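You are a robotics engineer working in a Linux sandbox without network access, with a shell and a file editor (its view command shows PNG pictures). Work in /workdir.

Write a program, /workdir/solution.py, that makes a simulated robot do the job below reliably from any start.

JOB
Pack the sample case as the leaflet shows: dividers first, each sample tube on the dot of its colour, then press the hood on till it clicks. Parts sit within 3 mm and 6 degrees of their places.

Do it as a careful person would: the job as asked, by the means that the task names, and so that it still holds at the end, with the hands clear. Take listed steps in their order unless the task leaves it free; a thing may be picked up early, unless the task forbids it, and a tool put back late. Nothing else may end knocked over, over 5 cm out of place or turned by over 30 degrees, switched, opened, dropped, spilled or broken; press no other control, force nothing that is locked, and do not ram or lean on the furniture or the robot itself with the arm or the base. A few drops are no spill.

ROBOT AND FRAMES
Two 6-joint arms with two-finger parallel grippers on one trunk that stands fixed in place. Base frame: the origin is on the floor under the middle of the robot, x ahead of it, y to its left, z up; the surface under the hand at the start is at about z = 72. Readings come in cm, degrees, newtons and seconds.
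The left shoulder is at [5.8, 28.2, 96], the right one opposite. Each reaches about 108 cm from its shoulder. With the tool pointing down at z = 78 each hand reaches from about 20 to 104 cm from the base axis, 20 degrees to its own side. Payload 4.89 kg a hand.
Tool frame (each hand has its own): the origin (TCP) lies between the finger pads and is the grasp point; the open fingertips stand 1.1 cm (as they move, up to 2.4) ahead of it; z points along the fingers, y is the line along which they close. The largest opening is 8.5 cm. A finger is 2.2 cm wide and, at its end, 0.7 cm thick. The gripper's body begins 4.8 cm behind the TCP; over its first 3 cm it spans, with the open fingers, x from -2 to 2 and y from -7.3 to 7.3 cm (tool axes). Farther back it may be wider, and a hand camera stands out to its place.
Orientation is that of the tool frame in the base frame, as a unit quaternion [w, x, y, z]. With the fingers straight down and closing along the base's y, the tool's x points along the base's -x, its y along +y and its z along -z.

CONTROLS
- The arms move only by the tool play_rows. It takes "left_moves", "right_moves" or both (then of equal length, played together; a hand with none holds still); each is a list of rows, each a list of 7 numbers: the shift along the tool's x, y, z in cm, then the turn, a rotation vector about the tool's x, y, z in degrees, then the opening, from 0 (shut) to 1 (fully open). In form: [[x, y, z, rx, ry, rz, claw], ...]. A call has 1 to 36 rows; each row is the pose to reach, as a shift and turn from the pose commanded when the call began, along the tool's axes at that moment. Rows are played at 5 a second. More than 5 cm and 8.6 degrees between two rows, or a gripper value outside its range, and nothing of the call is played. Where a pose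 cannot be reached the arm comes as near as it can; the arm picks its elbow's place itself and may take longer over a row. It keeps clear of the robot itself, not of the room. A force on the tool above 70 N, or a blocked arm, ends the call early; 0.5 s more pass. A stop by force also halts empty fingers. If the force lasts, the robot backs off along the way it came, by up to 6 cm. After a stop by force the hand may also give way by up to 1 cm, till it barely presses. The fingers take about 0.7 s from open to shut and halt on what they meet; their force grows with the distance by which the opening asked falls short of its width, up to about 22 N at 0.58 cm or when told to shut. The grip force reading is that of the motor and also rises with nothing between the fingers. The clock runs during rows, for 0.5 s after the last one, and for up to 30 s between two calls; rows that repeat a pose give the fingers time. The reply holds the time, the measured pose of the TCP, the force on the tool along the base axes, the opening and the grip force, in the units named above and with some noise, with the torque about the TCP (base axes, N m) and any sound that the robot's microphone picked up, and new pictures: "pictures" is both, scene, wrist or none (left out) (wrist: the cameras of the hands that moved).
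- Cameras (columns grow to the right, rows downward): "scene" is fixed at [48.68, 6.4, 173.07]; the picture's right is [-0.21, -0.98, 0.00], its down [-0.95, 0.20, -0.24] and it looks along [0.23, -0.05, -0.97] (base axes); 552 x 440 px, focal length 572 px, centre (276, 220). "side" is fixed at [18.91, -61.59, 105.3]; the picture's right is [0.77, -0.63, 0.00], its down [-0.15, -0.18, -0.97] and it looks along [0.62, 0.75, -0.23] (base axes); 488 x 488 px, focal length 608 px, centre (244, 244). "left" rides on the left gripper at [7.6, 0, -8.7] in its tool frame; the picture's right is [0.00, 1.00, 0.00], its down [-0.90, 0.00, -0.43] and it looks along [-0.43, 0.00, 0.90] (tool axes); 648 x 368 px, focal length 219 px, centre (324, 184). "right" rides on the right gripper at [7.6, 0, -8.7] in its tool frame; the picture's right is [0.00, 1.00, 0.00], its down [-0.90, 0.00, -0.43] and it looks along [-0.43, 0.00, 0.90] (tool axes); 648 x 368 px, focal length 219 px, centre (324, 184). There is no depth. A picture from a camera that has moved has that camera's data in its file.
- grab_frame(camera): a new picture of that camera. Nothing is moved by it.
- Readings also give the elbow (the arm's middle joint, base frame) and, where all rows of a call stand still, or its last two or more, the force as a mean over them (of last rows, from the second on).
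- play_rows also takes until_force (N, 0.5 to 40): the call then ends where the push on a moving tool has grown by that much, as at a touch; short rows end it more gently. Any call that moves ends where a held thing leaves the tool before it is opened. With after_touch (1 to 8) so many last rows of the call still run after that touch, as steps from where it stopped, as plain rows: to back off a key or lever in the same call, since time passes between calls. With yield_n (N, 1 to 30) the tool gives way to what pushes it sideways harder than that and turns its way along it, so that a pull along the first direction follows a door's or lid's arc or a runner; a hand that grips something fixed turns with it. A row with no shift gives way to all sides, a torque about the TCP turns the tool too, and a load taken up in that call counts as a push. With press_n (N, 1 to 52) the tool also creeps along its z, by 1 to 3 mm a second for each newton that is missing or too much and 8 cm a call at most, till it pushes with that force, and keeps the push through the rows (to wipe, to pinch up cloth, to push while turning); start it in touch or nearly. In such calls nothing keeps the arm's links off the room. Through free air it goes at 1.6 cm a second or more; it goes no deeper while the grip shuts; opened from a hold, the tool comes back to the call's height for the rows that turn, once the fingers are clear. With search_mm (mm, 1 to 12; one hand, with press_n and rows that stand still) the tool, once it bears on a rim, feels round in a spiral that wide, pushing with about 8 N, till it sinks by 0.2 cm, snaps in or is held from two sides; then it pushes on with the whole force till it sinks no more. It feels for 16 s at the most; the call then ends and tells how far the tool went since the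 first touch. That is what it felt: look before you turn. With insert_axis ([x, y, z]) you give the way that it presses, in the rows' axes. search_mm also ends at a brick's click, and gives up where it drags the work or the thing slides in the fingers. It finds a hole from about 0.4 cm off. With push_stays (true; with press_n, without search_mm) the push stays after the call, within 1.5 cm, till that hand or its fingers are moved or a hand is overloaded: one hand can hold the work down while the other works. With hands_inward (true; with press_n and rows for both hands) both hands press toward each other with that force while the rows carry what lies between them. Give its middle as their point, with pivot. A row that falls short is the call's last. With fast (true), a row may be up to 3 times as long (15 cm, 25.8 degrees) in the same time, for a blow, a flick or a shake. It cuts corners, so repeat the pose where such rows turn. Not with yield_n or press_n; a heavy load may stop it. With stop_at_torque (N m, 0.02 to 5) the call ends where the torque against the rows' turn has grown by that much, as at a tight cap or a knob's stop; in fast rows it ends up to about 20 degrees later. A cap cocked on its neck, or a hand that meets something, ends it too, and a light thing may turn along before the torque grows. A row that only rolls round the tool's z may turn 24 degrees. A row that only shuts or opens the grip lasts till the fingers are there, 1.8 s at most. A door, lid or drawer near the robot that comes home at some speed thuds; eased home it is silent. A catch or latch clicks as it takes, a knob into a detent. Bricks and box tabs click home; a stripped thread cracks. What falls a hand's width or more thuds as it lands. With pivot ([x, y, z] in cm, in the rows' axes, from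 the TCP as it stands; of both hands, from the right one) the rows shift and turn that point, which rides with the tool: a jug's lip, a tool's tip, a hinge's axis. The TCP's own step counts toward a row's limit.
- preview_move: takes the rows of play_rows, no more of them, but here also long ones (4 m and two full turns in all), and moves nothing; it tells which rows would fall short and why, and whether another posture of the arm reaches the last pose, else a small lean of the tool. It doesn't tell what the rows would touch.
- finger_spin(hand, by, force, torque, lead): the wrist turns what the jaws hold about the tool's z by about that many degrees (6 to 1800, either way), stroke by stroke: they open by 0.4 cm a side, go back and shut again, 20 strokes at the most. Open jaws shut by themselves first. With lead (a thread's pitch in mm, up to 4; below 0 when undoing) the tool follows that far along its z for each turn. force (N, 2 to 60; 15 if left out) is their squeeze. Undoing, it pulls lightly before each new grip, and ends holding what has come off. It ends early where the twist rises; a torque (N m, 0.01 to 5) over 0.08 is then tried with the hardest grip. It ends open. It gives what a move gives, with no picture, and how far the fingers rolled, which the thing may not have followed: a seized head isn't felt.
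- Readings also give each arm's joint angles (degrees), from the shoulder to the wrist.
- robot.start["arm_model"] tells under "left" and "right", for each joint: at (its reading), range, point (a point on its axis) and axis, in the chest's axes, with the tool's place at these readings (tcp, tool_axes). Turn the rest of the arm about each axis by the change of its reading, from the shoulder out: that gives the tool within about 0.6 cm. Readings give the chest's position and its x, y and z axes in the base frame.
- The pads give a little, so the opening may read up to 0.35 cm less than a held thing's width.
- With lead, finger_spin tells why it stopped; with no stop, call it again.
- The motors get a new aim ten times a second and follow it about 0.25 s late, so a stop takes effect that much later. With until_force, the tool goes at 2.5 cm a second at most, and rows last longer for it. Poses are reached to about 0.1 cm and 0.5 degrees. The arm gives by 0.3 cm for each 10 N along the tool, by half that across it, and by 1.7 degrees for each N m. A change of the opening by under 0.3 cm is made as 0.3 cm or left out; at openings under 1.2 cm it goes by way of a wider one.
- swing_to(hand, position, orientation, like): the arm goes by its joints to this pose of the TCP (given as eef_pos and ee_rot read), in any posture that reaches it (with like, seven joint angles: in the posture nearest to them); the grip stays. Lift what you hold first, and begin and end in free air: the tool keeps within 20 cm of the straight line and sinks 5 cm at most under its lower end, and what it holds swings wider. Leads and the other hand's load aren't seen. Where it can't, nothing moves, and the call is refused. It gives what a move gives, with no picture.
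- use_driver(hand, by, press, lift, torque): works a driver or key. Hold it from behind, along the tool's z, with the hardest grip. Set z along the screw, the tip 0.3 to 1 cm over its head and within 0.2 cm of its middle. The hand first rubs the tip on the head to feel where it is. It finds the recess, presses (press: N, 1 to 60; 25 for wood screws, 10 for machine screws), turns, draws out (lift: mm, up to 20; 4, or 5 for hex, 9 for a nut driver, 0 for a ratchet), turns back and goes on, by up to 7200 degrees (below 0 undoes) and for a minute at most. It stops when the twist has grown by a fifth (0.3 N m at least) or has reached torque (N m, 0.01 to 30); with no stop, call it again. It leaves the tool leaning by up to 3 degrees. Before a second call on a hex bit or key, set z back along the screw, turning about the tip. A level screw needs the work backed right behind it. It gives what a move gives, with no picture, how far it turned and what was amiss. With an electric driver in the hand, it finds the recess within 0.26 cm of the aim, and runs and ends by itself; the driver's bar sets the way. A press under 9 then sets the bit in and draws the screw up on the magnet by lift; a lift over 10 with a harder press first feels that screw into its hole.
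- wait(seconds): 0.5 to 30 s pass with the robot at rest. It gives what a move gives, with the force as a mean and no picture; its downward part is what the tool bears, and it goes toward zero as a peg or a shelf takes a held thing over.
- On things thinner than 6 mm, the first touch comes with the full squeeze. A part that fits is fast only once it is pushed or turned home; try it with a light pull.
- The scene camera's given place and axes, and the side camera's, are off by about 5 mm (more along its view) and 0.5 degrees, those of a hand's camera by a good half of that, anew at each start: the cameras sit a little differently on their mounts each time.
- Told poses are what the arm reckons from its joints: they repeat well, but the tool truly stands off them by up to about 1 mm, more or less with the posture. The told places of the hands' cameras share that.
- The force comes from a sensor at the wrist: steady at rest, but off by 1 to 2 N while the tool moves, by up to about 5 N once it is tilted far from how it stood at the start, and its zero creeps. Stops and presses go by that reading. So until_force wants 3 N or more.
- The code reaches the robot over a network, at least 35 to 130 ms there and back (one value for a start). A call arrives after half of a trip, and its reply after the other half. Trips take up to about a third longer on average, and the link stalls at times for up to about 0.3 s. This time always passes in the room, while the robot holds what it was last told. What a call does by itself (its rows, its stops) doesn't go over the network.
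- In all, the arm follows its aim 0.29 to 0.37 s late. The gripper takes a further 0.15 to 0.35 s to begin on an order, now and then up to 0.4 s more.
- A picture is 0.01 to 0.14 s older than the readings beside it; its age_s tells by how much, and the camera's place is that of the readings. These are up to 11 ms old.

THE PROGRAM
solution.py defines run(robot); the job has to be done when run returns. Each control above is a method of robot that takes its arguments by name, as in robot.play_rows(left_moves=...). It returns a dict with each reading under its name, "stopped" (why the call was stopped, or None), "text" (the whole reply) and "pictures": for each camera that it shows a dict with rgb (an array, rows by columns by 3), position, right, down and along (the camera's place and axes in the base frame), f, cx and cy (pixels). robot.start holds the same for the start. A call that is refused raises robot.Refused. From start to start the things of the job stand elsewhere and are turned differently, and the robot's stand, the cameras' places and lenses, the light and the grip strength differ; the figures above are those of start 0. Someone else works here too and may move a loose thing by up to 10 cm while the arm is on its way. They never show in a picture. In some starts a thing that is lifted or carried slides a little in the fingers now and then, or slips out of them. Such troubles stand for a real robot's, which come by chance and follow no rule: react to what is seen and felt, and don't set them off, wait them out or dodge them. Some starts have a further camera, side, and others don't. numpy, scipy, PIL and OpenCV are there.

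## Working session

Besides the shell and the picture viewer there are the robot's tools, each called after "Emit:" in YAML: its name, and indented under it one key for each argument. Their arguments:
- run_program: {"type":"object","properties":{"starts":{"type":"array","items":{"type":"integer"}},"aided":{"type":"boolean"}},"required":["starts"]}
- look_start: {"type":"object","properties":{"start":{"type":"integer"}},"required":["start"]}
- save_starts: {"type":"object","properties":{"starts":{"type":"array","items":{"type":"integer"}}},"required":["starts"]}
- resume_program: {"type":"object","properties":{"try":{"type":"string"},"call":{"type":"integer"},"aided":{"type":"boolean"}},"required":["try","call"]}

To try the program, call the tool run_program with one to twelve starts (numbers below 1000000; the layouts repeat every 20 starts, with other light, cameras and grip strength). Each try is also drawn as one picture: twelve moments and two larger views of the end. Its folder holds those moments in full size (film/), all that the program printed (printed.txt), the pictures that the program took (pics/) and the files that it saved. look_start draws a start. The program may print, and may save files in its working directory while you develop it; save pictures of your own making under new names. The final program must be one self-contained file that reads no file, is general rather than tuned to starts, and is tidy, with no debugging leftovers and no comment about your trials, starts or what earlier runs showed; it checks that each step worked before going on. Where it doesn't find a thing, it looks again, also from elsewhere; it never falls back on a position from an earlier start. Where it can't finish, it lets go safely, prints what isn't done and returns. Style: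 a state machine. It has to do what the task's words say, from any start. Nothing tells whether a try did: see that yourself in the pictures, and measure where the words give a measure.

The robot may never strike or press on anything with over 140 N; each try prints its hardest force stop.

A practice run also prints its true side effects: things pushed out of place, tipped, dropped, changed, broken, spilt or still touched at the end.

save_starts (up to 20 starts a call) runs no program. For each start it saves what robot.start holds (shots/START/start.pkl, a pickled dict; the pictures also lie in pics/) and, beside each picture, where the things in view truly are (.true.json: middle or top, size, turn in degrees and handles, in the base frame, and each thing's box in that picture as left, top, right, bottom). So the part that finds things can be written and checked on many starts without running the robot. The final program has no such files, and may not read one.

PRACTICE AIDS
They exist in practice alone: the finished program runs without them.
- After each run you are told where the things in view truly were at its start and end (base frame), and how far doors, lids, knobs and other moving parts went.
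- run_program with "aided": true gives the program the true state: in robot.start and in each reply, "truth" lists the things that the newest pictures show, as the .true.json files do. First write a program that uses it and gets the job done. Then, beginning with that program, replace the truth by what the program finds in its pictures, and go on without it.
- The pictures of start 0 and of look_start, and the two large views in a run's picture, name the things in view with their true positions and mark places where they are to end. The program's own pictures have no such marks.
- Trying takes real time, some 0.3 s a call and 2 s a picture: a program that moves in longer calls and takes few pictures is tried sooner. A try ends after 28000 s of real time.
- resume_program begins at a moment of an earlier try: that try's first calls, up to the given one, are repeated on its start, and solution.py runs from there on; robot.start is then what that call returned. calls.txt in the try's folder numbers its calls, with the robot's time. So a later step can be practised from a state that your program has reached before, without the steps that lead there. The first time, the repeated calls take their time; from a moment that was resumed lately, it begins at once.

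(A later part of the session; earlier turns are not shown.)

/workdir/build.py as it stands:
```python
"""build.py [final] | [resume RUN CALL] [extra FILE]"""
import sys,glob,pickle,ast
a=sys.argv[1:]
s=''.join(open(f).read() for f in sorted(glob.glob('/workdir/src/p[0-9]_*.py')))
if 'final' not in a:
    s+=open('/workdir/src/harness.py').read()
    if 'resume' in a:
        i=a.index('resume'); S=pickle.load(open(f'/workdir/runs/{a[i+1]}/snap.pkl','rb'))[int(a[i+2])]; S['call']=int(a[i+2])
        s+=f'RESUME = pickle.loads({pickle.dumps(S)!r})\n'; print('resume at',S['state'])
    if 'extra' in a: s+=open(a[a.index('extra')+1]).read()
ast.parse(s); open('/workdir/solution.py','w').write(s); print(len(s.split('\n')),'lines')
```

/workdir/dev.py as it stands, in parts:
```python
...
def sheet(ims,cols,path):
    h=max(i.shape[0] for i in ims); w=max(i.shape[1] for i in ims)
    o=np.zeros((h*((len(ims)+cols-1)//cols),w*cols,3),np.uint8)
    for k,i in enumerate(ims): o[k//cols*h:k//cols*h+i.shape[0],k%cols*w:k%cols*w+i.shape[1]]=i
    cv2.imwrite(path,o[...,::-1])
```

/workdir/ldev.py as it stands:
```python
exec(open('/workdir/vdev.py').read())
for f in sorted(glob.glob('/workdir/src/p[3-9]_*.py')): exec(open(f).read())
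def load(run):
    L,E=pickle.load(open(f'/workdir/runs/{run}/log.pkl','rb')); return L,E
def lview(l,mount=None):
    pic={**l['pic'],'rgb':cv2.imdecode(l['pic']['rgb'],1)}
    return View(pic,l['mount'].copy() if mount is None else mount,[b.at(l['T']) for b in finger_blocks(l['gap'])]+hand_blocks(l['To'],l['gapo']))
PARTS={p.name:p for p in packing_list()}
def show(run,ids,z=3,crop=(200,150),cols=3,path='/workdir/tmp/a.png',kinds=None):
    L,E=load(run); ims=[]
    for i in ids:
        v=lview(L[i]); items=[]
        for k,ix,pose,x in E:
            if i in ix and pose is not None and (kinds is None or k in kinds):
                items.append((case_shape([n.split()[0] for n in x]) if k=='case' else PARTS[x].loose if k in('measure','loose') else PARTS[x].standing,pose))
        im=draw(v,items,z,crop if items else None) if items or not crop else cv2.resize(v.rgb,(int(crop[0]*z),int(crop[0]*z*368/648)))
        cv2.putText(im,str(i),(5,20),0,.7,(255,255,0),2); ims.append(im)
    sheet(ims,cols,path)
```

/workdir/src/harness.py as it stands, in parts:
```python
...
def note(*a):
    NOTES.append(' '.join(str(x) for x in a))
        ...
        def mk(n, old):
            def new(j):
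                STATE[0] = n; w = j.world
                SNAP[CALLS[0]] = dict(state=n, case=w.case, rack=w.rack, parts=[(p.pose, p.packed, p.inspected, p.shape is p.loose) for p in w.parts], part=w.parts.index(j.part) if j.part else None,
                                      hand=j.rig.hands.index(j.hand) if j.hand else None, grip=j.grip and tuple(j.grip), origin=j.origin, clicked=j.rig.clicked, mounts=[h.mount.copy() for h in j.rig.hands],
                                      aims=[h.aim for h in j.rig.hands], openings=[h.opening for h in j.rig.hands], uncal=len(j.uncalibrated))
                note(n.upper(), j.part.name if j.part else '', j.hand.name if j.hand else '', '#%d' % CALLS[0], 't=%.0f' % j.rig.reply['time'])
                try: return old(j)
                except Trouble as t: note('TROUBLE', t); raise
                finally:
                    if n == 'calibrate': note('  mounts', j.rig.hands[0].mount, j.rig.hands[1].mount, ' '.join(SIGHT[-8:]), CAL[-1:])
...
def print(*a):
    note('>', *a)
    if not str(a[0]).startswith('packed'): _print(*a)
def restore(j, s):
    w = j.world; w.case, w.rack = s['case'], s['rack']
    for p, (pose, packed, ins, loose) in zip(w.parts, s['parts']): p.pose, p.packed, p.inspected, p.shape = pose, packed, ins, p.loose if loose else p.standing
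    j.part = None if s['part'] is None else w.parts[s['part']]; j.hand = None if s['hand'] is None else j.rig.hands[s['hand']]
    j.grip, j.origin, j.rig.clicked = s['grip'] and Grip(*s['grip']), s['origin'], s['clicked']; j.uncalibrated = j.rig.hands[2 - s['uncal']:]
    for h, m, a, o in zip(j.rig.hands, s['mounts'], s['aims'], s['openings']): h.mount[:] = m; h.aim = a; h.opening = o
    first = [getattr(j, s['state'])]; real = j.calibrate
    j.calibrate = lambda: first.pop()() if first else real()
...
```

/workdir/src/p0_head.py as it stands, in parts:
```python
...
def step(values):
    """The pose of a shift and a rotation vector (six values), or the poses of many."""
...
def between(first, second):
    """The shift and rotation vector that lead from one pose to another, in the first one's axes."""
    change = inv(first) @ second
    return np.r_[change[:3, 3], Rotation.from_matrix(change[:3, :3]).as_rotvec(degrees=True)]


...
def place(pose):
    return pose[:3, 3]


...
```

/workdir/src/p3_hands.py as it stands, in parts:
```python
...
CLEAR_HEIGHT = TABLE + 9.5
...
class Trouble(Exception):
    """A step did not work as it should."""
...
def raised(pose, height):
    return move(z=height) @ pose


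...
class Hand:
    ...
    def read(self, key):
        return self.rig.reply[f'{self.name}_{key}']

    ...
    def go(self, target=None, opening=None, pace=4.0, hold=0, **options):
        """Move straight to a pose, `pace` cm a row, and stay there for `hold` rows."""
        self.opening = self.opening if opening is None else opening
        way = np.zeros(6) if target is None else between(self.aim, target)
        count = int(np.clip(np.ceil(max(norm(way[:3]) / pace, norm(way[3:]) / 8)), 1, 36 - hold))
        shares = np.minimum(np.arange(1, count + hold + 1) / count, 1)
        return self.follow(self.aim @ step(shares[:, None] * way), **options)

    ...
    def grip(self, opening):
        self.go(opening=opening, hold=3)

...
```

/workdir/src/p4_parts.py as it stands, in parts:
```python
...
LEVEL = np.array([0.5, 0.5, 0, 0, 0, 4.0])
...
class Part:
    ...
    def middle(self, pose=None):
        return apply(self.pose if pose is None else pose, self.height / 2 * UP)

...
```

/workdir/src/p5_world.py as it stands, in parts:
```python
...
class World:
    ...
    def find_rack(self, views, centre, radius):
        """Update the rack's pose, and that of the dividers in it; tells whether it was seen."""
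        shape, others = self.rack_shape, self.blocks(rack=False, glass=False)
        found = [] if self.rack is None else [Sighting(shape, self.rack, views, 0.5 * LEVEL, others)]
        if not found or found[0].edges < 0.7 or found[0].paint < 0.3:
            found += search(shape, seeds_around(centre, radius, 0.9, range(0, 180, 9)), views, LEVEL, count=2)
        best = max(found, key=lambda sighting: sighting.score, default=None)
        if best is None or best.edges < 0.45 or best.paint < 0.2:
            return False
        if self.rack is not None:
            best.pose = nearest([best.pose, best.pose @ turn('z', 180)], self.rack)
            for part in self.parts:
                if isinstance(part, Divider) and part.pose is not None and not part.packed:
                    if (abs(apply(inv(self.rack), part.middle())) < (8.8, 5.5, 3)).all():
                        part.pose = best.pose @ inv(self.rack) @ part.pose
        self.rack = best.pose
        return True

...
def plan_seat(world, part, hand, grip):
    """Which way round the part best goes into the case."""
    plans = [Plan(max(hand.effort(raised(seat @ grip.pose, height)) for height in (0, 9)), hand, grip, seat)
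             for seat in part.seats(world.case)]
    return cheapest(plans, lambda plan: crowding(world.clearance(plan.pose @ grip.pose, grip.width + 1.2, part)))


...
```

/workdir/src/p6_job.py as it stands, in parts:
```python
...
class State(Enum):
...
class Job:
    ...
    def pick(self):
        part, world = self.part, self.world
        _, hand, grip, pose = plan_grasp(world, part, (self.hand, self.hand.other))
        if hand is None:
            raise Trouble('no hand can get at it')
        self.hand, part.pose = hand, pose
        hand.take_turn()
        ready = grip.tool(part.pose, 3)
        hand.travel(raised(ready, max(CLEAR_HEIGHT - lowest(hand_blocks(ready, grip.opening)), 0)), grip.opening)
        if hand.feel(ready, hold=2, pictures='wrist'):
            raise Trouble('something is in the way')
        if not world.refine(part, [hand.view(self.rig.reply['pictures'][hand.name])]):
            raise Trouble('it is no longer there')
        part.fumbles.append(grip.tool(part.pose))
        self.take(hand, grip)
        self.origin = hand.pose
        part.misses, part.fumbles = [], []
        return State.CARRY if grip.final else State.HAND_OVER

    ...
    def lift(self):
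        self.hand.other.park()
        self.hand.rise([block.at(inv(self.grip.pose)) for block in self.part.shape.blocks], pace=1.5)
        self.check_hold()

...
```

View /workdir/tmp/a.png

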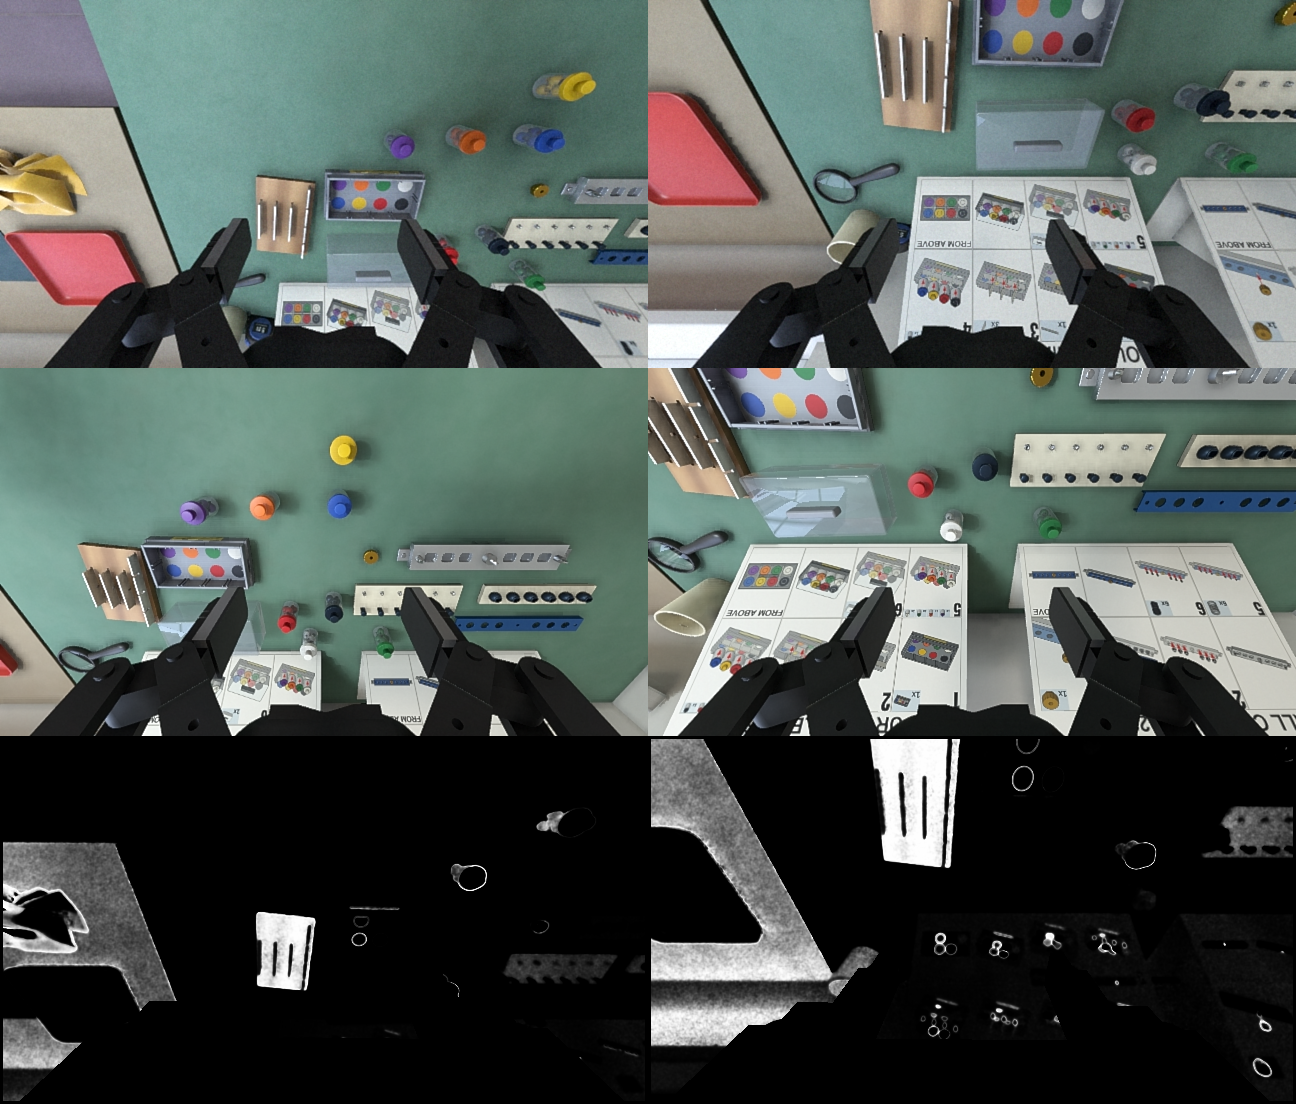

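```bash
cd /workdir && python - <<'E'
def sub(f,a,b,n=1):
    s=open('src/'+f).read(); assert s.count(a)>=1,(f,a); open('src/'+f,'w').write(s.replace(a,b) if n==0 else s.replace(a,b,n))
sub('p5_world.py',"range(0, 180, 9)), views, LEVEL, count=2)","range(0, 180, 9)), views, LEVEL, count=5)")
sub('p6_job.py','''        if hand is None:
            raise Trouble('no hand can get at it')''','''        if hand is None:
            part.misses.append(part.middle())
            raise Trouble('no hand can get at it')''')
E
cat > tmp/drop.py <<'E'
PATIENCE = 5
DROP = ['long divider', 'second short divider', 'black tube', 'yellow tube', 'purple tube', 'green tube', 'white tube', 'hood']
def EXTRA(j):
    rng = np.random.default_rng(int(abs(j.rig.reply['right_eef_pos'][0]) * 100) + len(DROP)); todo = list(DROP)
    carry0, give0 = j.carry, j.give_up
    def carry():
        if j.part.name not in todo: return carry0()
        todo.remove(j.part.name); hand = j.hand; u = rng.uniform(0, 1)
        if u < 0.3: hand.go(raised(hand.aim, 2 + 20 * u), pace=1.5); nxt = raised(hand.aim, 3)
        else:
            j.lift(); seat = plan_seat(j.world, j.part, hand, j.grip).pose
            a = hand.aim; way = between(a, raised(seat @ j.grip.pose, CLEAR_HEIGHT - seat[2, 3])); f = ((u - 0.3) / 0.7) ** 1.5
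            hand.go(a @ step(way * f), pace=3); nxt = hand.aim @ step(way * min(1 - f, 6 / norm(way[:3]), 20 / (norm(way[3:]) + 1e-6)))
        note('FORCED DROP', j.part.name, 'u %.2f' % u, place(hand.aim))
        try: hand.go(nxt, opening=min(j.grip.width + 0.5, 8.5), pace=1.5)
        finally: hand.grip(0)
        raise Trouble('forced drop')
    def give_up():
        out = give0()
        if j.part is None or j.part is j.world.hood: return out
        print('SKIP', j.part.name); j.world.parts.remove(j.part); j.setbacks = 0; j.part = None
        return State.CHOOSE
    j.carry, j.give_up = carry, give_up
E
sed -i 's/parts=\[(p.pose, p.packed, p.inspected, p.shape is p.loose) for p in w.parts\], part=w.parts.index(j.part) if j.part else None/parts={p.name: (p.pose, p.packed, p.inspected, p.shape is p.loose) for p in w.parts}, part=j.part.name if j.part else None/' src/harness.py
python - <<'E'
s=open('/workdir/src/harness.py').read()
s=s.replace("""    for p, (pose, packed, ins, loose) in zip(w.parts, s['parts']): p.pose,""","""    if isinstance(s['parts'], list): s['part'] = None if s['part'] is None else w.parts[s['part']].name; s['parts'] = {p.name: x for p, x in zip(w.parts, s['parts'])}
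    w.parts[:] = [p for p in w.parts if p.name in s['parts']]
    for p, (pose, packed, ins, loose) in zip(w.parts, s['parts'].values()): p.pose,""")
s=s.replace("j.part = None if s['part'] is None else w.parts[s['part']];","j.part = {p.name: p for p in w.parts}.get(s['part']);")
open('/workdir/src/harness.py','w').write(s)
E
python build.py extra tmp/drop.py
```

```text
1743 lines
```

Emit:
run_program:
  starts: [110,111,112]
  aided: true

```text
start 110: the program ran to its end; ended at 1305 s after 568 calls; force stops 0; side effects: none; picture: runs/017_start110/film.png
truly, at the start (base frame, cm): sample case middle [60.4, 9.5, 73.5], turned 145.0 degrees; long divider middle [65.0, -7.0, 73.7], turned 10.0 degrees; short divider middle [66.6, -15.9, 73.7], turned 10.0 degrees; short divider middle [66.1, -12.9, 73.7], turned 10.0 degrees; short divider middle [65.5, -10.0, 73.7], turned 10.0 degrees; sample tube middle [84.0, 23.6, 75.3], turned 21.0 degrees; sample tube middle [70.9, 31.4, 75.3], turned 154.0 degrees; sample tube middle [53.2, 24.0, 75.3], turned 139.0 degrees; sample tube middle [70.8, 25.1, 75.3], turned -7.0 degrees; sample tube middle [85.6, 39.0, 75.3], turned -156.0 degrees; sample tube middle [77.3, 23.7, 75.3], turned -124.0 degrees; sample tube middle [59.3, 40.1, 75.3], turned 55.0 degrees; sample tube middle [59.7, 24.2, 75.3], turned -165.0 degrees; case hood middle [80.8, 10.1, 76.1], turned -98.0 degrees; divider rack middle [65.8, -11.5, 72.6], turned 10.0 degrees; thumb nut middle [67.0, 40.7, 72.8], turned 0.0 degrees
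truly, at the end (base frame, cm): sample case middle [60.4, 9.5, 73.5], turned 145.0 degrees; long divider middle [60.4, 9.5, 73.7], turned -35.0 degrees; short divider middle [63.8, 7.1, 73.7], turned 55.0 degrees; short divider middle [56.9, 11.9, 73.7], turned 55.0 degrees; short divider middle [60.4, 9.5, 73.7], turned 55.0 degrees; sample tube middle [64.4, 4.1, 75.8], turned 140.0 degrees; sample tube middle [60.9, 6.8, 75.8], turned 136.0 degrees; sample tube middle [57.6, 8.9, 75.8], turned -29.0 degrees; sample tube middle [54.0, 11.3, 75.8], turned -29.0 degrees; sample tube middle [90.7, 35.0, 73.8], turned -12.0 degrees; sample tube middle [63.3, 10.1, 75.8], turned -154.0 degrees; sample tube middle [59.9, 12.4, 75.8], turned 5.0 degrees; sample tube middle [56.3, 14.9, 75.8], turned -170.0 degrees; case hood middle [77.4, 16.0, 76.0], turned -48.0 degrees; thumb nut middle [67.0, 40.7, 72.8], turned 0.0 degrees; duster middle [65.2, -55.9, 73.7], its own corners [[69.1, -46.8, 72.1], [64.3, -54.4, 72.0], [69.0, -57.9, 74.8], [68.3, -53.0, 72.2]], 29% lying open
carry long divider: forced drop
carry second short divider: forced drop
pick second short divider: it is no longer there
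pick second short divider: it is no longer there
carry black tube: forced drop
pick black tube: it is no longer there
hand_over black tube: the fingers missed it
hand_over black tube: the fingers missed it
carry yellow tube: forced drop
hand_over yellow tube: the fingers missed it
hand_over yellow tube: the fingers missed it
carry purple tube: forced drop
carry green tube: forced drop
carry white tube: forced drop
locate white tube: it is not where it was
pick white tube: it is no longer there
locate white tube: it is not where it was
pick white tube: the fingers missed it
SKIP white tube
carry hood: forced drop
pick hood: it is no longer there
pick hood: the fingers missed it
locate hood: it is not where it was
locate hood: it is not where it was
Not done: hood
calls 568 pics 262 cpu 234 t 1305

start 111: the program ran to its end; ended at 1312 s after 509 calls; force stops 0; side effects: none; picture: runs/017_start111/film.png
truly, at the start (base frame, cm): sample case middle [67.0, -1.7, 73.5], turned -90.0 degrees; long divider middle [73.5, -15.9, 73.7], turned -1.0 degrees; short divider middle [73.4, -24.9, 73.7], turned -1.0 degrees; short divider middle [73.4, -21.9, 73.7], turned -1.0 degrees; short divider middle [73.5, -18.9, 73.7], turned -1.0 degrees; sample tube middle [94.3, 25.5, 75.3], turned 35.0 degrees; sample tube middle [83.3, 23.5, 75.3], turned -1.0 degrees; sample tube middle [82.9, 14.0, 75.3], turned -82.0 degrees; sample tube middle [53.0, 13.8, 75.3], turned -59.0 degrees; sample tube middle [67.0, 21.3, 75.3], turned -96.0 degrees; sample tube middle [68.8, 13.2, 75.3], turned -124.0 degrees; sample tube middle [75.8, 24.2, 75.3], turned 68.0 degrees; sample tube middle [57.1, -2.7, 75.3], turned -12.0 degrees; case hood middle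 [84.1, -0.8, 76.1], turned -97.0 degrees; thumb nut middle [67.0, 30.7, 72.8], turned 0.0 degrees; loose plunger middle [79.6, 30.2, 73.5], turned -90.0 degrees
truly, at the end (base frame, cm): sample case middle [66.9, -1.7, 73.5], turned -90.0 degrees; long divider middle [72.0, -12.4, 72.1], turned 1.0 degrees; short divider middle [66.9, 2.5, 73.7], turned 0.0 degrees; short divider middle [66.9, -1.7, 73.7], turned 0.0 degrees; short divider middle [66.9, -5.8, 73.7], turned 0.0 degrees; sample tube middle [86.8, 10.8, 73.8], turned -128.0 degrees; sample tube middle [69.0, 0.4, 75.8], turned -30.0 degrees; sample tube middle [69.0, -3.8, 75.8], turned -122.0 degrees; sample tube middle [69.0, -8.1, 75.8], turned -45.0 degrees; sample tube middle [65.1, 14.9, 73.8], turned -180.0 degrees; sample tube middle [64.8, 0.3, 75.8], turned -160.0 degrees; sample tube middle [64.8, -3.8, 75.8], turned 38.0 degrees; sample tube middle [52.6, -5.5, 73.8], turned -86.0 degrees; case hood middle [66.9, -1.7, 77.7], turned -90.0 degrees; thumb nut middle [67.0, 30.7, 72.8], turned 0.0 degrees; duster middle [65.2, -65.9, 73.7], its own corners [[69.1, -56.8, 72.1], [64.3, -64.4, 72.0], [69.0, -67.9, 74.8], [68.3, -63.0, 72.2]], 29% lying open
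carry long divider: forced drop
pick long divider: the fingers met something
locate long divider: the left hand finds no place to look from
locate long divider: the left hand finds no place to look from
locate long divider: the left hand finds no place to look from
SKIP long divider
carry second short divider: forced drop
carry black tube: forced drop
seek black tube: it is nowhere in sight
locate black tube: it is not where it was
seek black tube: the right hand finds no place to look from
seek black tube: it is nowhere in sight
SKIP black tube
carry yellow tube: forced drop
pick yellow tube: something is in the way
carry purple tube: forced drop
locate purple tube: the left hand did not get there: None
locate purple tube: the left hand did not get there: None
locate purple tube: the left hand did not get there: None
locate purple tube: the left hand did not get there: None
SKIP purple tube
carry green tube: forced drop
carry white tube: forced drop
locate white tube: it is not where it was
seek white tube: the right hand finds no place to look from
locate white tube: it is not where it was
locate white tube: it is not where it was
SKIP white tube
carry hood: forced drop
The case is packed and shut.
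calls 509 pics 242 cpu 244 t 1312

start 112: the program ran to its end; ended at 1484 s after 589 calls; force stops 0; side effects: none; picture: runs/017_start112/film.png
truly, at the start (base frame, cm): sample case middle [54.1, 0.9, 73.5], turned 1.0 degrees; long divider middle [60.0, -9.7, 73.7], turned 16.0 degrees; short divider middle [62.5, -18.3, 73.7], turned 16.0 degrees; short divider middle [61.7, -15.4, 73.7], turned 16.0 degrees; short divider middle [60.8, -12.5, 73.7], turned 16.0 degrees; sample tube middle [69.6, 20.3, 75.3], turned -49.0 degrees; sample tube middle [67.7, 29.5, 75.3], turned -78.0 degrees; sample tube middle [82.9, 18.2, 75.3], turned -77.0 degrees; sample tube middle [58.9, 27.3, 75.3], turned 35.0 degrees; sample tube middle [58.9, 16.8, 75.3], turned -119.0 degrees; sample tube middle [87.2, 38.2, 75.3], turned -175.0 degrees; sample tube middle [80.6, 24.6, 75.3], turned -9.0 degrees; sample tube middle [68.3, 1.5, 75.3], turned 180.0 degrees; case hood middle [81.4, 3.8, 76.1], turned -95.0 degrees; divider rack middle [61.3, -14.0, 72.6], turned 16.0 degrees; thumb nut middle [67.0, 35.7, 72.8], turned 0.0 degrees
truly, at the end (base frame, cm): sample case middle [54.0, 0.9, 73.5], turned 1.0 degrees; long divider middle [54.0, 0.8, 73.7], turned 1.0 degrees; short divider middle [49.8, 0.8, 73.8], turned 91.0 degrees; short divider middle [58.2, 0.9, 73.7], turned 91.0 degrees; short divider middle [54.0, 0.8, 73.8], turned 91.0 degrees; sample tube middle [52.2, 3.0, 76.2], turned -87.0 degrees; sample tube middle [67.8, 29.5, 75.3], turned -108.0 degrees; sample tube middle [37.0, 22.4, 73.8], turned 179.0 degrees; sample tube middle [60.2, 3.0, 75.8], turned 8.0 degrees; sample tube middle [51.2, 28.6, 73.8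], turned -175.0 degrees; sample tube middle [52.0, -1.3, 75.8], turned 129.0 degrees; sample tube middle [80.5, 29.2, 73.8], turned 2.0 degrees; sample tube middle [60.3, -1.0, 75.8], turned 176.0 degrees; case hood middle [73.9, 13.2, 76.0], turned -50.0 degrees; thumb nut middle [67.0, 35.7, 72.8], turned 0.0 degrees; duster middle [65.2, -60.9, 73.7], its own corners [[69.1, -51.8, 72.1], [64.3, -59.4, 72.0], [69.0, -62.9, 74.8], [68.3, -58.0, 72.2]], 29% lying open
carry long divider: forced drop
carry second short divider: forced drop
carry black tube: forced drop
locate black tube: it is not where it was
locate black tube: it is not where it was
locate black tube: it is not where it was
pick black tube: it is no longer there
SKIP black tube
insert red tube: something is in the way
insert red tube: something is in the way
insert red tube: something is in the way
insert red tube: something is in the way
insert red tube: something is in the way
SKIP red tube
carry yellow tube: forced drop
insert yellow tube: something is in the way
insert yellow tube: something is in the way
insert yellow tube: something is in the way
insert yellow tube: something is in the way
SKIP yellow tube
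carry purple tube: forced drop
locate orange tube: it is not where it was
pick orange tube: it is no longer there
pick orange tube: it is no longer there
pick orange tube: it is no longer there
pick orange tube: it is no longer there
SKIP orange tube
carry green tube: forced drop
pick white tube: it is no longer there
carry white tube: forced drop
locate white tube: it is not where it was
seek white tube: the right hand did not get there: None
locate white tube: it is not where it was
SKIP white tube
carry hood: forced drop
locate hood: it is not where it was
locate hood: it is not where it was
locate hood: it is not where it was
locate hood: it is not where it was
Not done: hood
calls 589 pics 288 cpu 258 t 1484
```

```bash
cd /workdir; cat > nn.sh <<'E'
#!/bin/bash
# nn.sh RUN PART : notes from the forced drop of PART till it is packed/skipped
awk -v p="$2" '$0 ~ "FORCED DROP "p {f=1} f&&($0 ~ "> packed the "p || $0 ~ /GIVE_UP/ || (n>3 && $0 ~ /^INSERT/)){print; exit} f{n++; print}' /workdir/runs/$1/notes.txt | grep -v -e '^> ' -e '^RECOVER' -e '^  case' -e '^  side' | sed -e 's/ stopped in row.*//' -e 's/True //' | cut -c1-${3:-175}
E
chmod +x nn.sh; ./nn.sh 017_start110 "second short"; ./nn.sh 017_start110 "black tube"
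```

```text
FORCED DROP second short divider u 0.50 [66.65 -6.54 84.9 ]
   #93 r [64.34 -1.04 84.92] F [-0.5, -0.2, 0.2] T [0.03, -0.08, 0.0] gap 0.81  ['heard: thud']
SEEK second short divider right #94 t=222
  fallen 0.89+0.58 0.86+0.59 0.80+0.53 0.80+0.54 0.61+0.60 0.58+0.60
  find second short divider [45, 46, 47] .99+.89 .78+.00 .47+.03 .78+.00 .81+.63 .70+.69 .58+.61 err[-0.02  0.04  0.02] tilt 1.0/1 LOOSE
LOCATE second short divider right #97 t=228
  plan ('right', 'cost 1.5 slant 12 width 0.3', True) cpu 0.2
  fallen 0.80+0.56 0.76+0.53 0.70+0.55 0.69+0.56 0.45+0.54 0.54+0.52
  find second short divider [48, 49] 1.00+.83 .68+.00 .33+.01 .68+.00 .92+.64 .83+.47 .90+.56 err[ 0.02 -0.19  0.54] tilt 1.2/1 LOOSE
PICK second short divider right #99 t=240
  plan ('right', 'cost 0.4 slant 1 width 0.3', True) cpu 0.0
  refine second short divider [50] False .83+.00 err[ 0.02 -0.19  0.54] tilt 1.2/1
TROUBLE it is no longer there
SEEK second short divider right #102 t=250
  fallen 0.61+0.74 0.58+0.77 0.57+0.55 0.63+0.55 0.49+0.59 0.51+0.59
  find second short divider [51, 52, 53] .99+.91 .65+.00 .40+.00 .78+.00 .59+.79 .68+.54 .81+.61 err[-0.01 -0.24  0.64] tilt 7.8/1 LOOSE
LOCATE second short divider right #105 t=256
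  plan ('right', 'cost 0.7 slant 8 width 0.3', True) cpu 0.0
  fallen 0.64+0.61 0.56+0.58 0.47+0.61 0.45+0.61 0.52+0.57 0.51+0.57
  find second short divider [54, 55] 1.00+.85 .69+.00 .41+.06 .73+.00 .60+.65 .93+.63 .91+.56 err[-0.03 -0.13  0.52] tilt 9.3/1 LOOSE
PICK second short divider right #107 t=266
  plan ('right', 'cost 0.7 slant 5 width 0.3', True) cpu 0.1
  refine second short divider [56] False .58+.41 err[-0.03 -0.13  0.52] tilt 9.3/1
TROUBLE it is no longer there
SEEK second short divider right #110 t=277
  fallen 0.89+0.60 0.84+0.59 0.54+0.55 0.54+0.55 0.47+0.64 0.46+0.62
  find second short divider [57, 58, 59] 1.00+.91 .70+.00 .48+.03 .82+.00 .66+.76 .90+.57 .61+.50 err[ 0.    0.04 -0.03] tilt 0.8/1 LOOSE
LOCATE second short divider right #113 t=283
  plan ('right', 'cost 1.8 slant 12 width 0.3', True) cpu 0.1
  fallen 0.76+0.59 0.70+0.59 0.58+0.54 0.57+0.53
  find second short divider [60, 61] 1.00+.83 .72+.00 .39+.04 .80+.00 .91+.60 .63+.66 .76+.54 err[-0.   -0.04  0.24] tilt 8.3/1 LOOSE
PICK second short divider right #115 t=293
  plan ('right', 'cost 2.1 slant 18 width 0.3', True) cpu 0.1
  refine second short divider [62] 1.00+.37 err[-0.04 -0.08  0.22] tilt 8.3/1
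CARRY second short divider right #120 t=308
INSERT second short divider right #122 t=312
FORCED DROP black tube u 0.63 [77.66 17.33 89.28]
SEEK black tube left #169 t=402
  fallen 0.84+0.53 0.49+0.54 0.46+0.47
  find black tube [81, 82, 83] .45+.23 .43+.13 .40+.23 .85+.54 .47+.53 .43+.44 .41+.51 err[ 0.14  0.04 -0.1 ] tilt 89.7/90 LOOSE
LOCATE black tube left #172 t=408
  plan ('left', 'cost 9.8 slant 25 width 1.6', True) cpu 0.1
  fallen 0.50+0.47 0.48+0.32 0.41+0.37
  find black tube [84, 85] .47+.25 .45+.22 .82+-.07 .50+.49 .42+.45 .38+.40 .41+.44 err[-0.02 -0.25  0.02] tilt 100.9/90 LOOSE
PICK black tube left #174 t=420
  plan ('left', 'cost 35.1 slant 46 width 3.6', False) cpu 1.0
  refine black tube [86] False .50+.52 err[-0.02 -0.25  0.02] tilt 100.9/90
TROUBLE it is no longer there
SEEK black tube left #177 t=431
  fallen 0.81+0.55 0.47+0.51 0.50+0.45
  find black tube [87, 88, 89] .42+.21 .49+.16 .48+.11 .52+.07 .82+.58 .39+.47 .41+.46 err[ 0.05  0.05 -0.07] tilt 89.7/90 LOOSE
LOCATE black tube left #180 t=440
  plan ('left', 'cost 9.6 slant 25 width 1.6', True) cpu 0.1
  fallen 0.57+0.41 0.45+0.42 0.40+0.38
  find black tube [90, 91] .45+.27 .54+.15 .41+.19 .51+.15 .59+.47 .36+.38 .39+.38 err[-0.16 -0.05  0.47] tilt 109.6/90 LOOSE
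PICK black tube left #182 t=452
  plan ('left', 'cost 29.0 slant 20 width 3.6', False) cpu 0.7
  refine black tube [92] .54+.44 err[-0.18 -0.09  0.5 ] tilt 109.3/90
HAND_OVER black tube left #188 t=470
  hold [93, 94] 0.56+0.57 0.51+0.62 slid [-0.15  0.02 -0.06 -0.44  1.13  0.  ] err[0.07 0.45 0.32] tilt 47.2/31
  hold [95, 96] 0.54+0.46 0.54+0.52 slid [ 0.01  0.01 -0.06 -0.07 -0.43 -0.  ] err[0.04 0.41 0.27] tilt 47.6/31
TROUBLE the fingers missed it
HAND_OVER black tube left #200 t=489
  hold [97, 98] 0.52+0.54 0.58+0.55 slid [-0.4   0.05 -0.05  0.09  7.64  0.27] err[0.03 0.45 0.26] tilt 41.6/32
  hold [99, 100] 0.52+0.44 0.54+0.56 slid [-0.18 -0.01 -0.18  0.23 -0.32 -0.32] err[-0.04  0.4   0.  ] tilt 42.0/32
TROUBLE the fingers missed it
HAND_OVER black tube left #212 t=507
  hold [101, 102] 0.63+0.49 0.70+0.48 slid [-0.54 -0.04  0.1  -0.58  5.59 -0.61] err[-0.03  0.22 -0.02] tilt 39.4/35
  hold [103, 104] 0.69+0.48 0.73+0.46 slid [-0.4  -0.04  0.07 -0.35  4.18  0.1 ] err[-0.04  0.03 -0.08] tilt 35.7/35
CARRY black tube right #224 t=525
INSERT black tube right #226 t=531
```

```bash
cd /workdir && python - <<'E'
exec(open('ldev.py').read())
show('017_start110',[48,49,50,81,84,85],z=2.6,crop=(150,120),cols=3,kinds=('loose',))
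E
```

```text
(no output)
```

View /workdir/tmp/a.png

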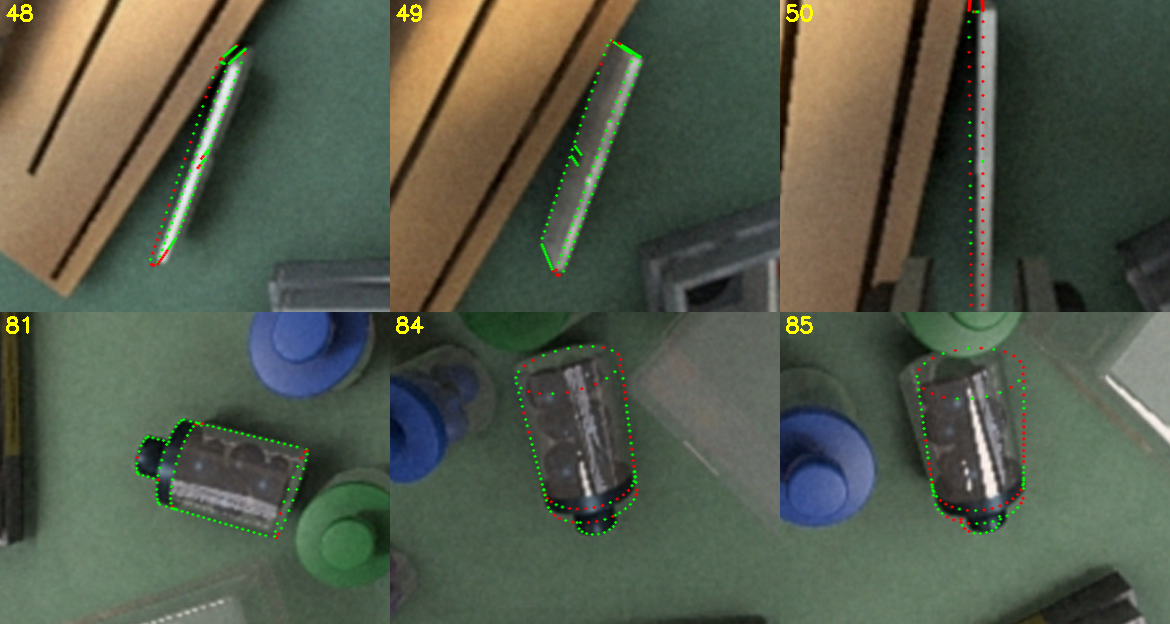

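```bash
cd /workdir && ./nn.sh 017_start110 "white tube" 150 | grep -v fallen; ./nn.sh 017_start110 "hood" 150| grep -v fallen;  ./nn.sh 017_start111 "long" 150| grep -v fallen | head -24
```

```text
FORCED DROP white tube u 0.64 [79.19 28.38 89.31]
   #482 l [75.12 23.91 89.39] F [1.0, 0.6, -0.4] T [-0.06, 0.15, 0.04] gap 2.13  ['heard: thud']
SEEK white tube left #483 t=1019
  find white tube [205, 206, 207] .47+.36 .40+.29 .45+.40 .41+.34 .51+.71 .47+.66 .44+.68 err[-1.34 -1.01  0.72] tilt 103.6/90 LOOSE
LOCATE white tube left #486 t=1025
  plan ('left', 'cost 15.9 slant 39 width 1.6', True) cpu 0.4
  find white tube [208, 209] False .43+.56 .38+.45 .27+.55 .37+.47 .42+.70 .44+.70 .39+.67 
  find white tube [209] False .43+.65 .45+.57 .35+.57 .40+.62 
TROUBLE it is not where it was
SEEK white tube left #488 t=1037
  find white tube [210, 211, 212] .33+.47 .48+.47 .40+.45 .42+.44 .49+.68 .54+.65 .39+.59 err[ 8.74 -6.76  1.56] tilt 135.2/90 LOOSE
LOCATE white tube left #491 t=1048
  plan ('left', 'cost 22.7 slant 11 width 3.6', False) cpu 1.1
  find white tube [213, 214] .35+.54 .28+.58 .41+.51 .37+.51 .41+.70 .44+.67 .70+.70 err[0.14 0.13 0.04] tilt 89.1/90 LOOSE
  plan ('left', 'cost 22.1 slant 15 width 3.6', False) cpu 1.5
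  find white tube [215, 216] False .34+.58 .35+.47 .35+.50 .43+.47 .37+.62 .34+.67 .41+.67 
  find white tube [216] .55+.60 .55+.66 .32+.64 .37+.58 err[-1.79  1.35  1.21] tilt 0.9/90
PICK white tube left #495 t=1068
  plan ('left', 'cost 0.0 slant 1 width 1.6', True) cpu 0.2
  refine white tube [217] False .47+.43 err[-1.79  1.35  1.21] tilt 0.9/90
TROUBLE it is no longer there
SEEK white tube left #498 t=1076
  find white tube [218, 219, 220] False .37+.49 .44+.48 .31+.46 .41+.48 .43+.66 .31+.61 .32+.59 
  find white tube [218, 219, 220] False .37+.49 .35+.48 .43+.50 .38+.40 .36+.70 .37+.68 .41+.65 
  find white tube [221, 222, 223] .42+.60 .40+.46 .40+.42 .51+.45 .37+.58 .42+.61 .38+.60 err[ 9.47 -1.91  1.66] tilt 4.3/90
LOCATE white tube left #505 t=1105
  plan ('left', 'cost 1.3 slant 12 width 1.6', True) cpu 0.1
  find white tube [224, 225] False .34+.62 .38+.60 .27+.64 .40+.56 
  find white tube [225] False .35+.71 .47+.57 .36+.61 .42+.56 
TROUBLE it is not where it was
SEEK white tube left #508 t=1120
  find white tube [226, 227, 228] False .38+.56 .26+.55 .45+.48 .45+.47 .46+.71 .42+.67 .46+.62 
  find white tube [226, 227, 228] .38+.54 .29+.54 .33+.53 .41+.46 .57+.59 .29+.57 .31+.50 err[ 0.14  0.16 -0.08] tilt 89.5/90 LOOSE
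LOCATE white tube left #511 t=1127
  plan ('left', 'cost 22.2 slant 15 width 3.6', False) cpu 1.6
  find white tube [229, 230] False .40+.65 .30+.52 .37+.51 .42+.46 .33+.69 .26+.68 .47+.62 
  find white tube [230] .49+.69 .36+.65 .53+.65 .32+.46 err[-1.78  1.34  1.31] tilt 0.3/90
PICK white tube left #513 t=1142
  plan ('left', 'cost 0.0 slant 0 width 1.6', True) cpu 0.1
  refine white tube [231] .52+.42 err[-1.78  1.32  1.28] tilt 1.1/90
TROUBLE the fingers missed it
GIVE_UP white tube left #519 t=1157
FORCED DROP hood u 0.88 [65.35  9.71 90.54]
SEEK hood left #533 t=1185
  find hood [237, 238, 239] False .31+.23 .31+.19 .30+.13 .33+.16 .33+.10 .31+.12 .35+-.06 
  find hood [237, 238, 239] False .33+.32 .38+.26 .37+.28 .38+.21 .36+.26 .32+.27 .35+-.06 
  find hood [240, 241, 242] False .41+.34 .41+.33 .39+.30 .40+.36 .42+.29 .42+.28 .40+-.05 
  find hood [240, 241, 242] .61+.47 .42+.55 .41+.52 .62+.46 .40+.40 .46+.57 .40+-.05 err[-1.01 -1.14 -0.3 ] tilt 0.8/155
LOCATE hood left #540 t=1214
  plan ('left', 'cost 0.2 slant 1 width 1.2', True) cpu 0.0
  find hood [243, 244] False .38+.52 .50+.51 .41+.45 .44+.45 .36+.42 .32+.43 .35+-.04 
  find hood [244] .52+.57 .48+.53 .50+.58 .33+.45 .35+.39 .46+.37 .40+-.10 err[-0.09 -0.47  0.16] tilt 0.1/155
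PICK hood left #543 t=1232
  plan ('left', 'cost 0.2 slant 0 width 1.2', True) cpu 0.0
  refine hood [245] False .39+.44 err[-0.09 -0.47  0.16] tilt 0.1/155
TROUBLE it is no longer there
SEEK hood left #545 t=1237
  find hood [246, 247, 248] .49+.54 .50+.46 .52+.51 .34+.40 .34+.41 .45+.41 .40+-.07 err[-1.45  0.09 -0.17] tilt 0.2/155
LOCATE hood left #548 t=1243
  plan ('left', 'cost 0.2 slant 0 width 1.2', True) cpu 0.0
  find hood [249, 250] False .41+.54 .38+.42 .29+.39 .35+.40 .43+.41 .33+.42 .33+-.04 
  find hood [250] .70+.59 .39+.56 .42+.42 .44+.45 .38+.48 .37+.41 .34+-.05 err[-0.54 -0.73  0.48] tilt 0.2/155
PICK hood left #550 t=1252
  plan ('left', 'cost 0.2 slant 0 width 1.2', True) cpu 0.0
  refine hood [251] .52+.41 err[-0.52 -0.75  0.5 ] tilt 0.1/155
TROUBLE the fingers missed it
SEEK hood left #557 t=1265
  find hood [252, 253, 254] False .42+.54 .37+.50 .45+.52 .36+.41 .31+.36 .36+.43 .39+-.07 
  find hood [252, 253, 254] .41+.55 .36+.49 .50+.48 .36+.41 .30+.36 .37+.50 .39+-.07 err[-2.52  1.42 -0.06] tilt 0.5/155
LOCATE hood left #560 t=1271
  plan ('left', 'cost 0.2 slant 1 width 1.2', True) cpu 0.0
  find hood [255, 256] False .43+.57 .40+.48 .37+.54 .29+.41 .33+.43 .43+.40 .36+-.01 
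  find hood [256] False .49+.62 .46+.60 .43+.60 .38+.47 .38+.41 .49+.44 .32+-.01 
TROUBLE it is not where it was
SEEK hood left #562 t=1283
  find hood [257, 258, 259] .50+.49 .48+.47 .38+.51 .35+.41 .44+.45 .29+.35 .39+-.07 err[-1.09 -0.39 -0.14] tilt 0.3/155
LOCATE hood left #565 t=1292
  plan ('left', 'cost 0.7 slant 10 width 1.2', True) cpu 0.0
  find hood [260, 261] False .45+.53 .46+.48 .36+.52 .38+.39 .33+.42 .28+.40 .37+-.05 
  find hood [261] False .47+.58 .44+.54 .48+.44 .47+.60 .42+.40 .37+.44 .38+-.06 
TROUBLE it is not where it was
GIVE_UP hood left #567 t=1301
FORCED DROP long divider u 0.45 [ 72.83 -14.42  84.92]
SEEK long divider right #35 t=104
  find long divider [23, 24, 25] .99+.97 .79+.00 .87+.93 .99+.93 .87+.93 .64+.68 .64+.68 err[ 0.01 -0.08  0.05] tilt 88.2/90 LOOSE
LOCATE long divider right #38 t=111
  plan ('right', 'cost 24.2 slant 2 width 2.5', False) cpu 0.2
  find long divider [26, 27] 1.00+.87 .54+.00 .98+.93 .85+.93 .69+.73 .63+.68 .83+.93 err[ 0.   -0.06  0.05] tilt 90.5/90 LOOSE
PICK long divider right #40 t=122
  plan ('right', 'cost 22.8 slant 0 width 2.5', False) cpu 0.3
  refine long divider [28] 1.00+.70 err[ 0.   -0.06  0.05] tilt 90.5/90
   #44 r [ 76.64 -12.33  74.9 ] F [-0.3, 0.4, 1.0] T [-0.09, -0.04, 0.0] gap 3.43
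TROUBLE the fingers met something
SEEK long divider right #45 t=136
  find long divider [29, 30, 31] .99+.96 .73+.00 .85+.95 .99+.95 .85+.95 .63+.69 .65+.69 err[ 0.02 -0.06  0.08] tilt 88.9/90 LOOSE
LOCATE long divider right #48 t=143
  plan ('left', 'cost 27.8 slant 1 width 2.5', False) cpu 0.4
TROUBLE the left hand finds no place to look from
SEEK long divider left #49 t=155
  find long divider [32, 33, 34] 1.00+.96 .74+.01 .85+.93 .99+.93 .85+.93 .63+.68 .71+.67 err[ 0.01 -0.07  0.1 ] tilt 89.2/90 LOOSE
LOCATE long divider left #52 t=163
  plan ('left', 'cost 27.4 slant 1 width 2.5', False) cpu 0.3
TROUBLE the left hand finds no place to look from
SEEK long divider left #53 t=172
  find long divider [35, 36, 37] .99+.96 .75+.00 .85+.93 .99+.93 .86+.93 .64+.67 .67+.67 err[ 0.02 -0.06  0.07] tilt 88.5/90 LOOSE
LOCATE long divider left #56 t=180
```

```bash
cd /workdir && python - <<'E'
exec(open('ldev.py').read())
out=[]
for run,names in (('017_start110',('white tube','hood')),('017_start111',('long divider','black tube','purple tube','white tube')),('017_start112',('black tube','orange tube','white tube','hood'))):
    L,E=load(run)
    for n in names:
        i=[k for k,l in enumerate(L) if l['part']==n and l['state']=='seek'][1]
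        im=lview(L[i]).rgb.copy(); cv2.putText(im,f'{run[-3:]} {n} {i}',(5,20),0,.7,(255,255,0),2); out.append(im[:300,60:590])
sheet(out,3,'tmp/a.png')
E
```

```text
(no output)
```

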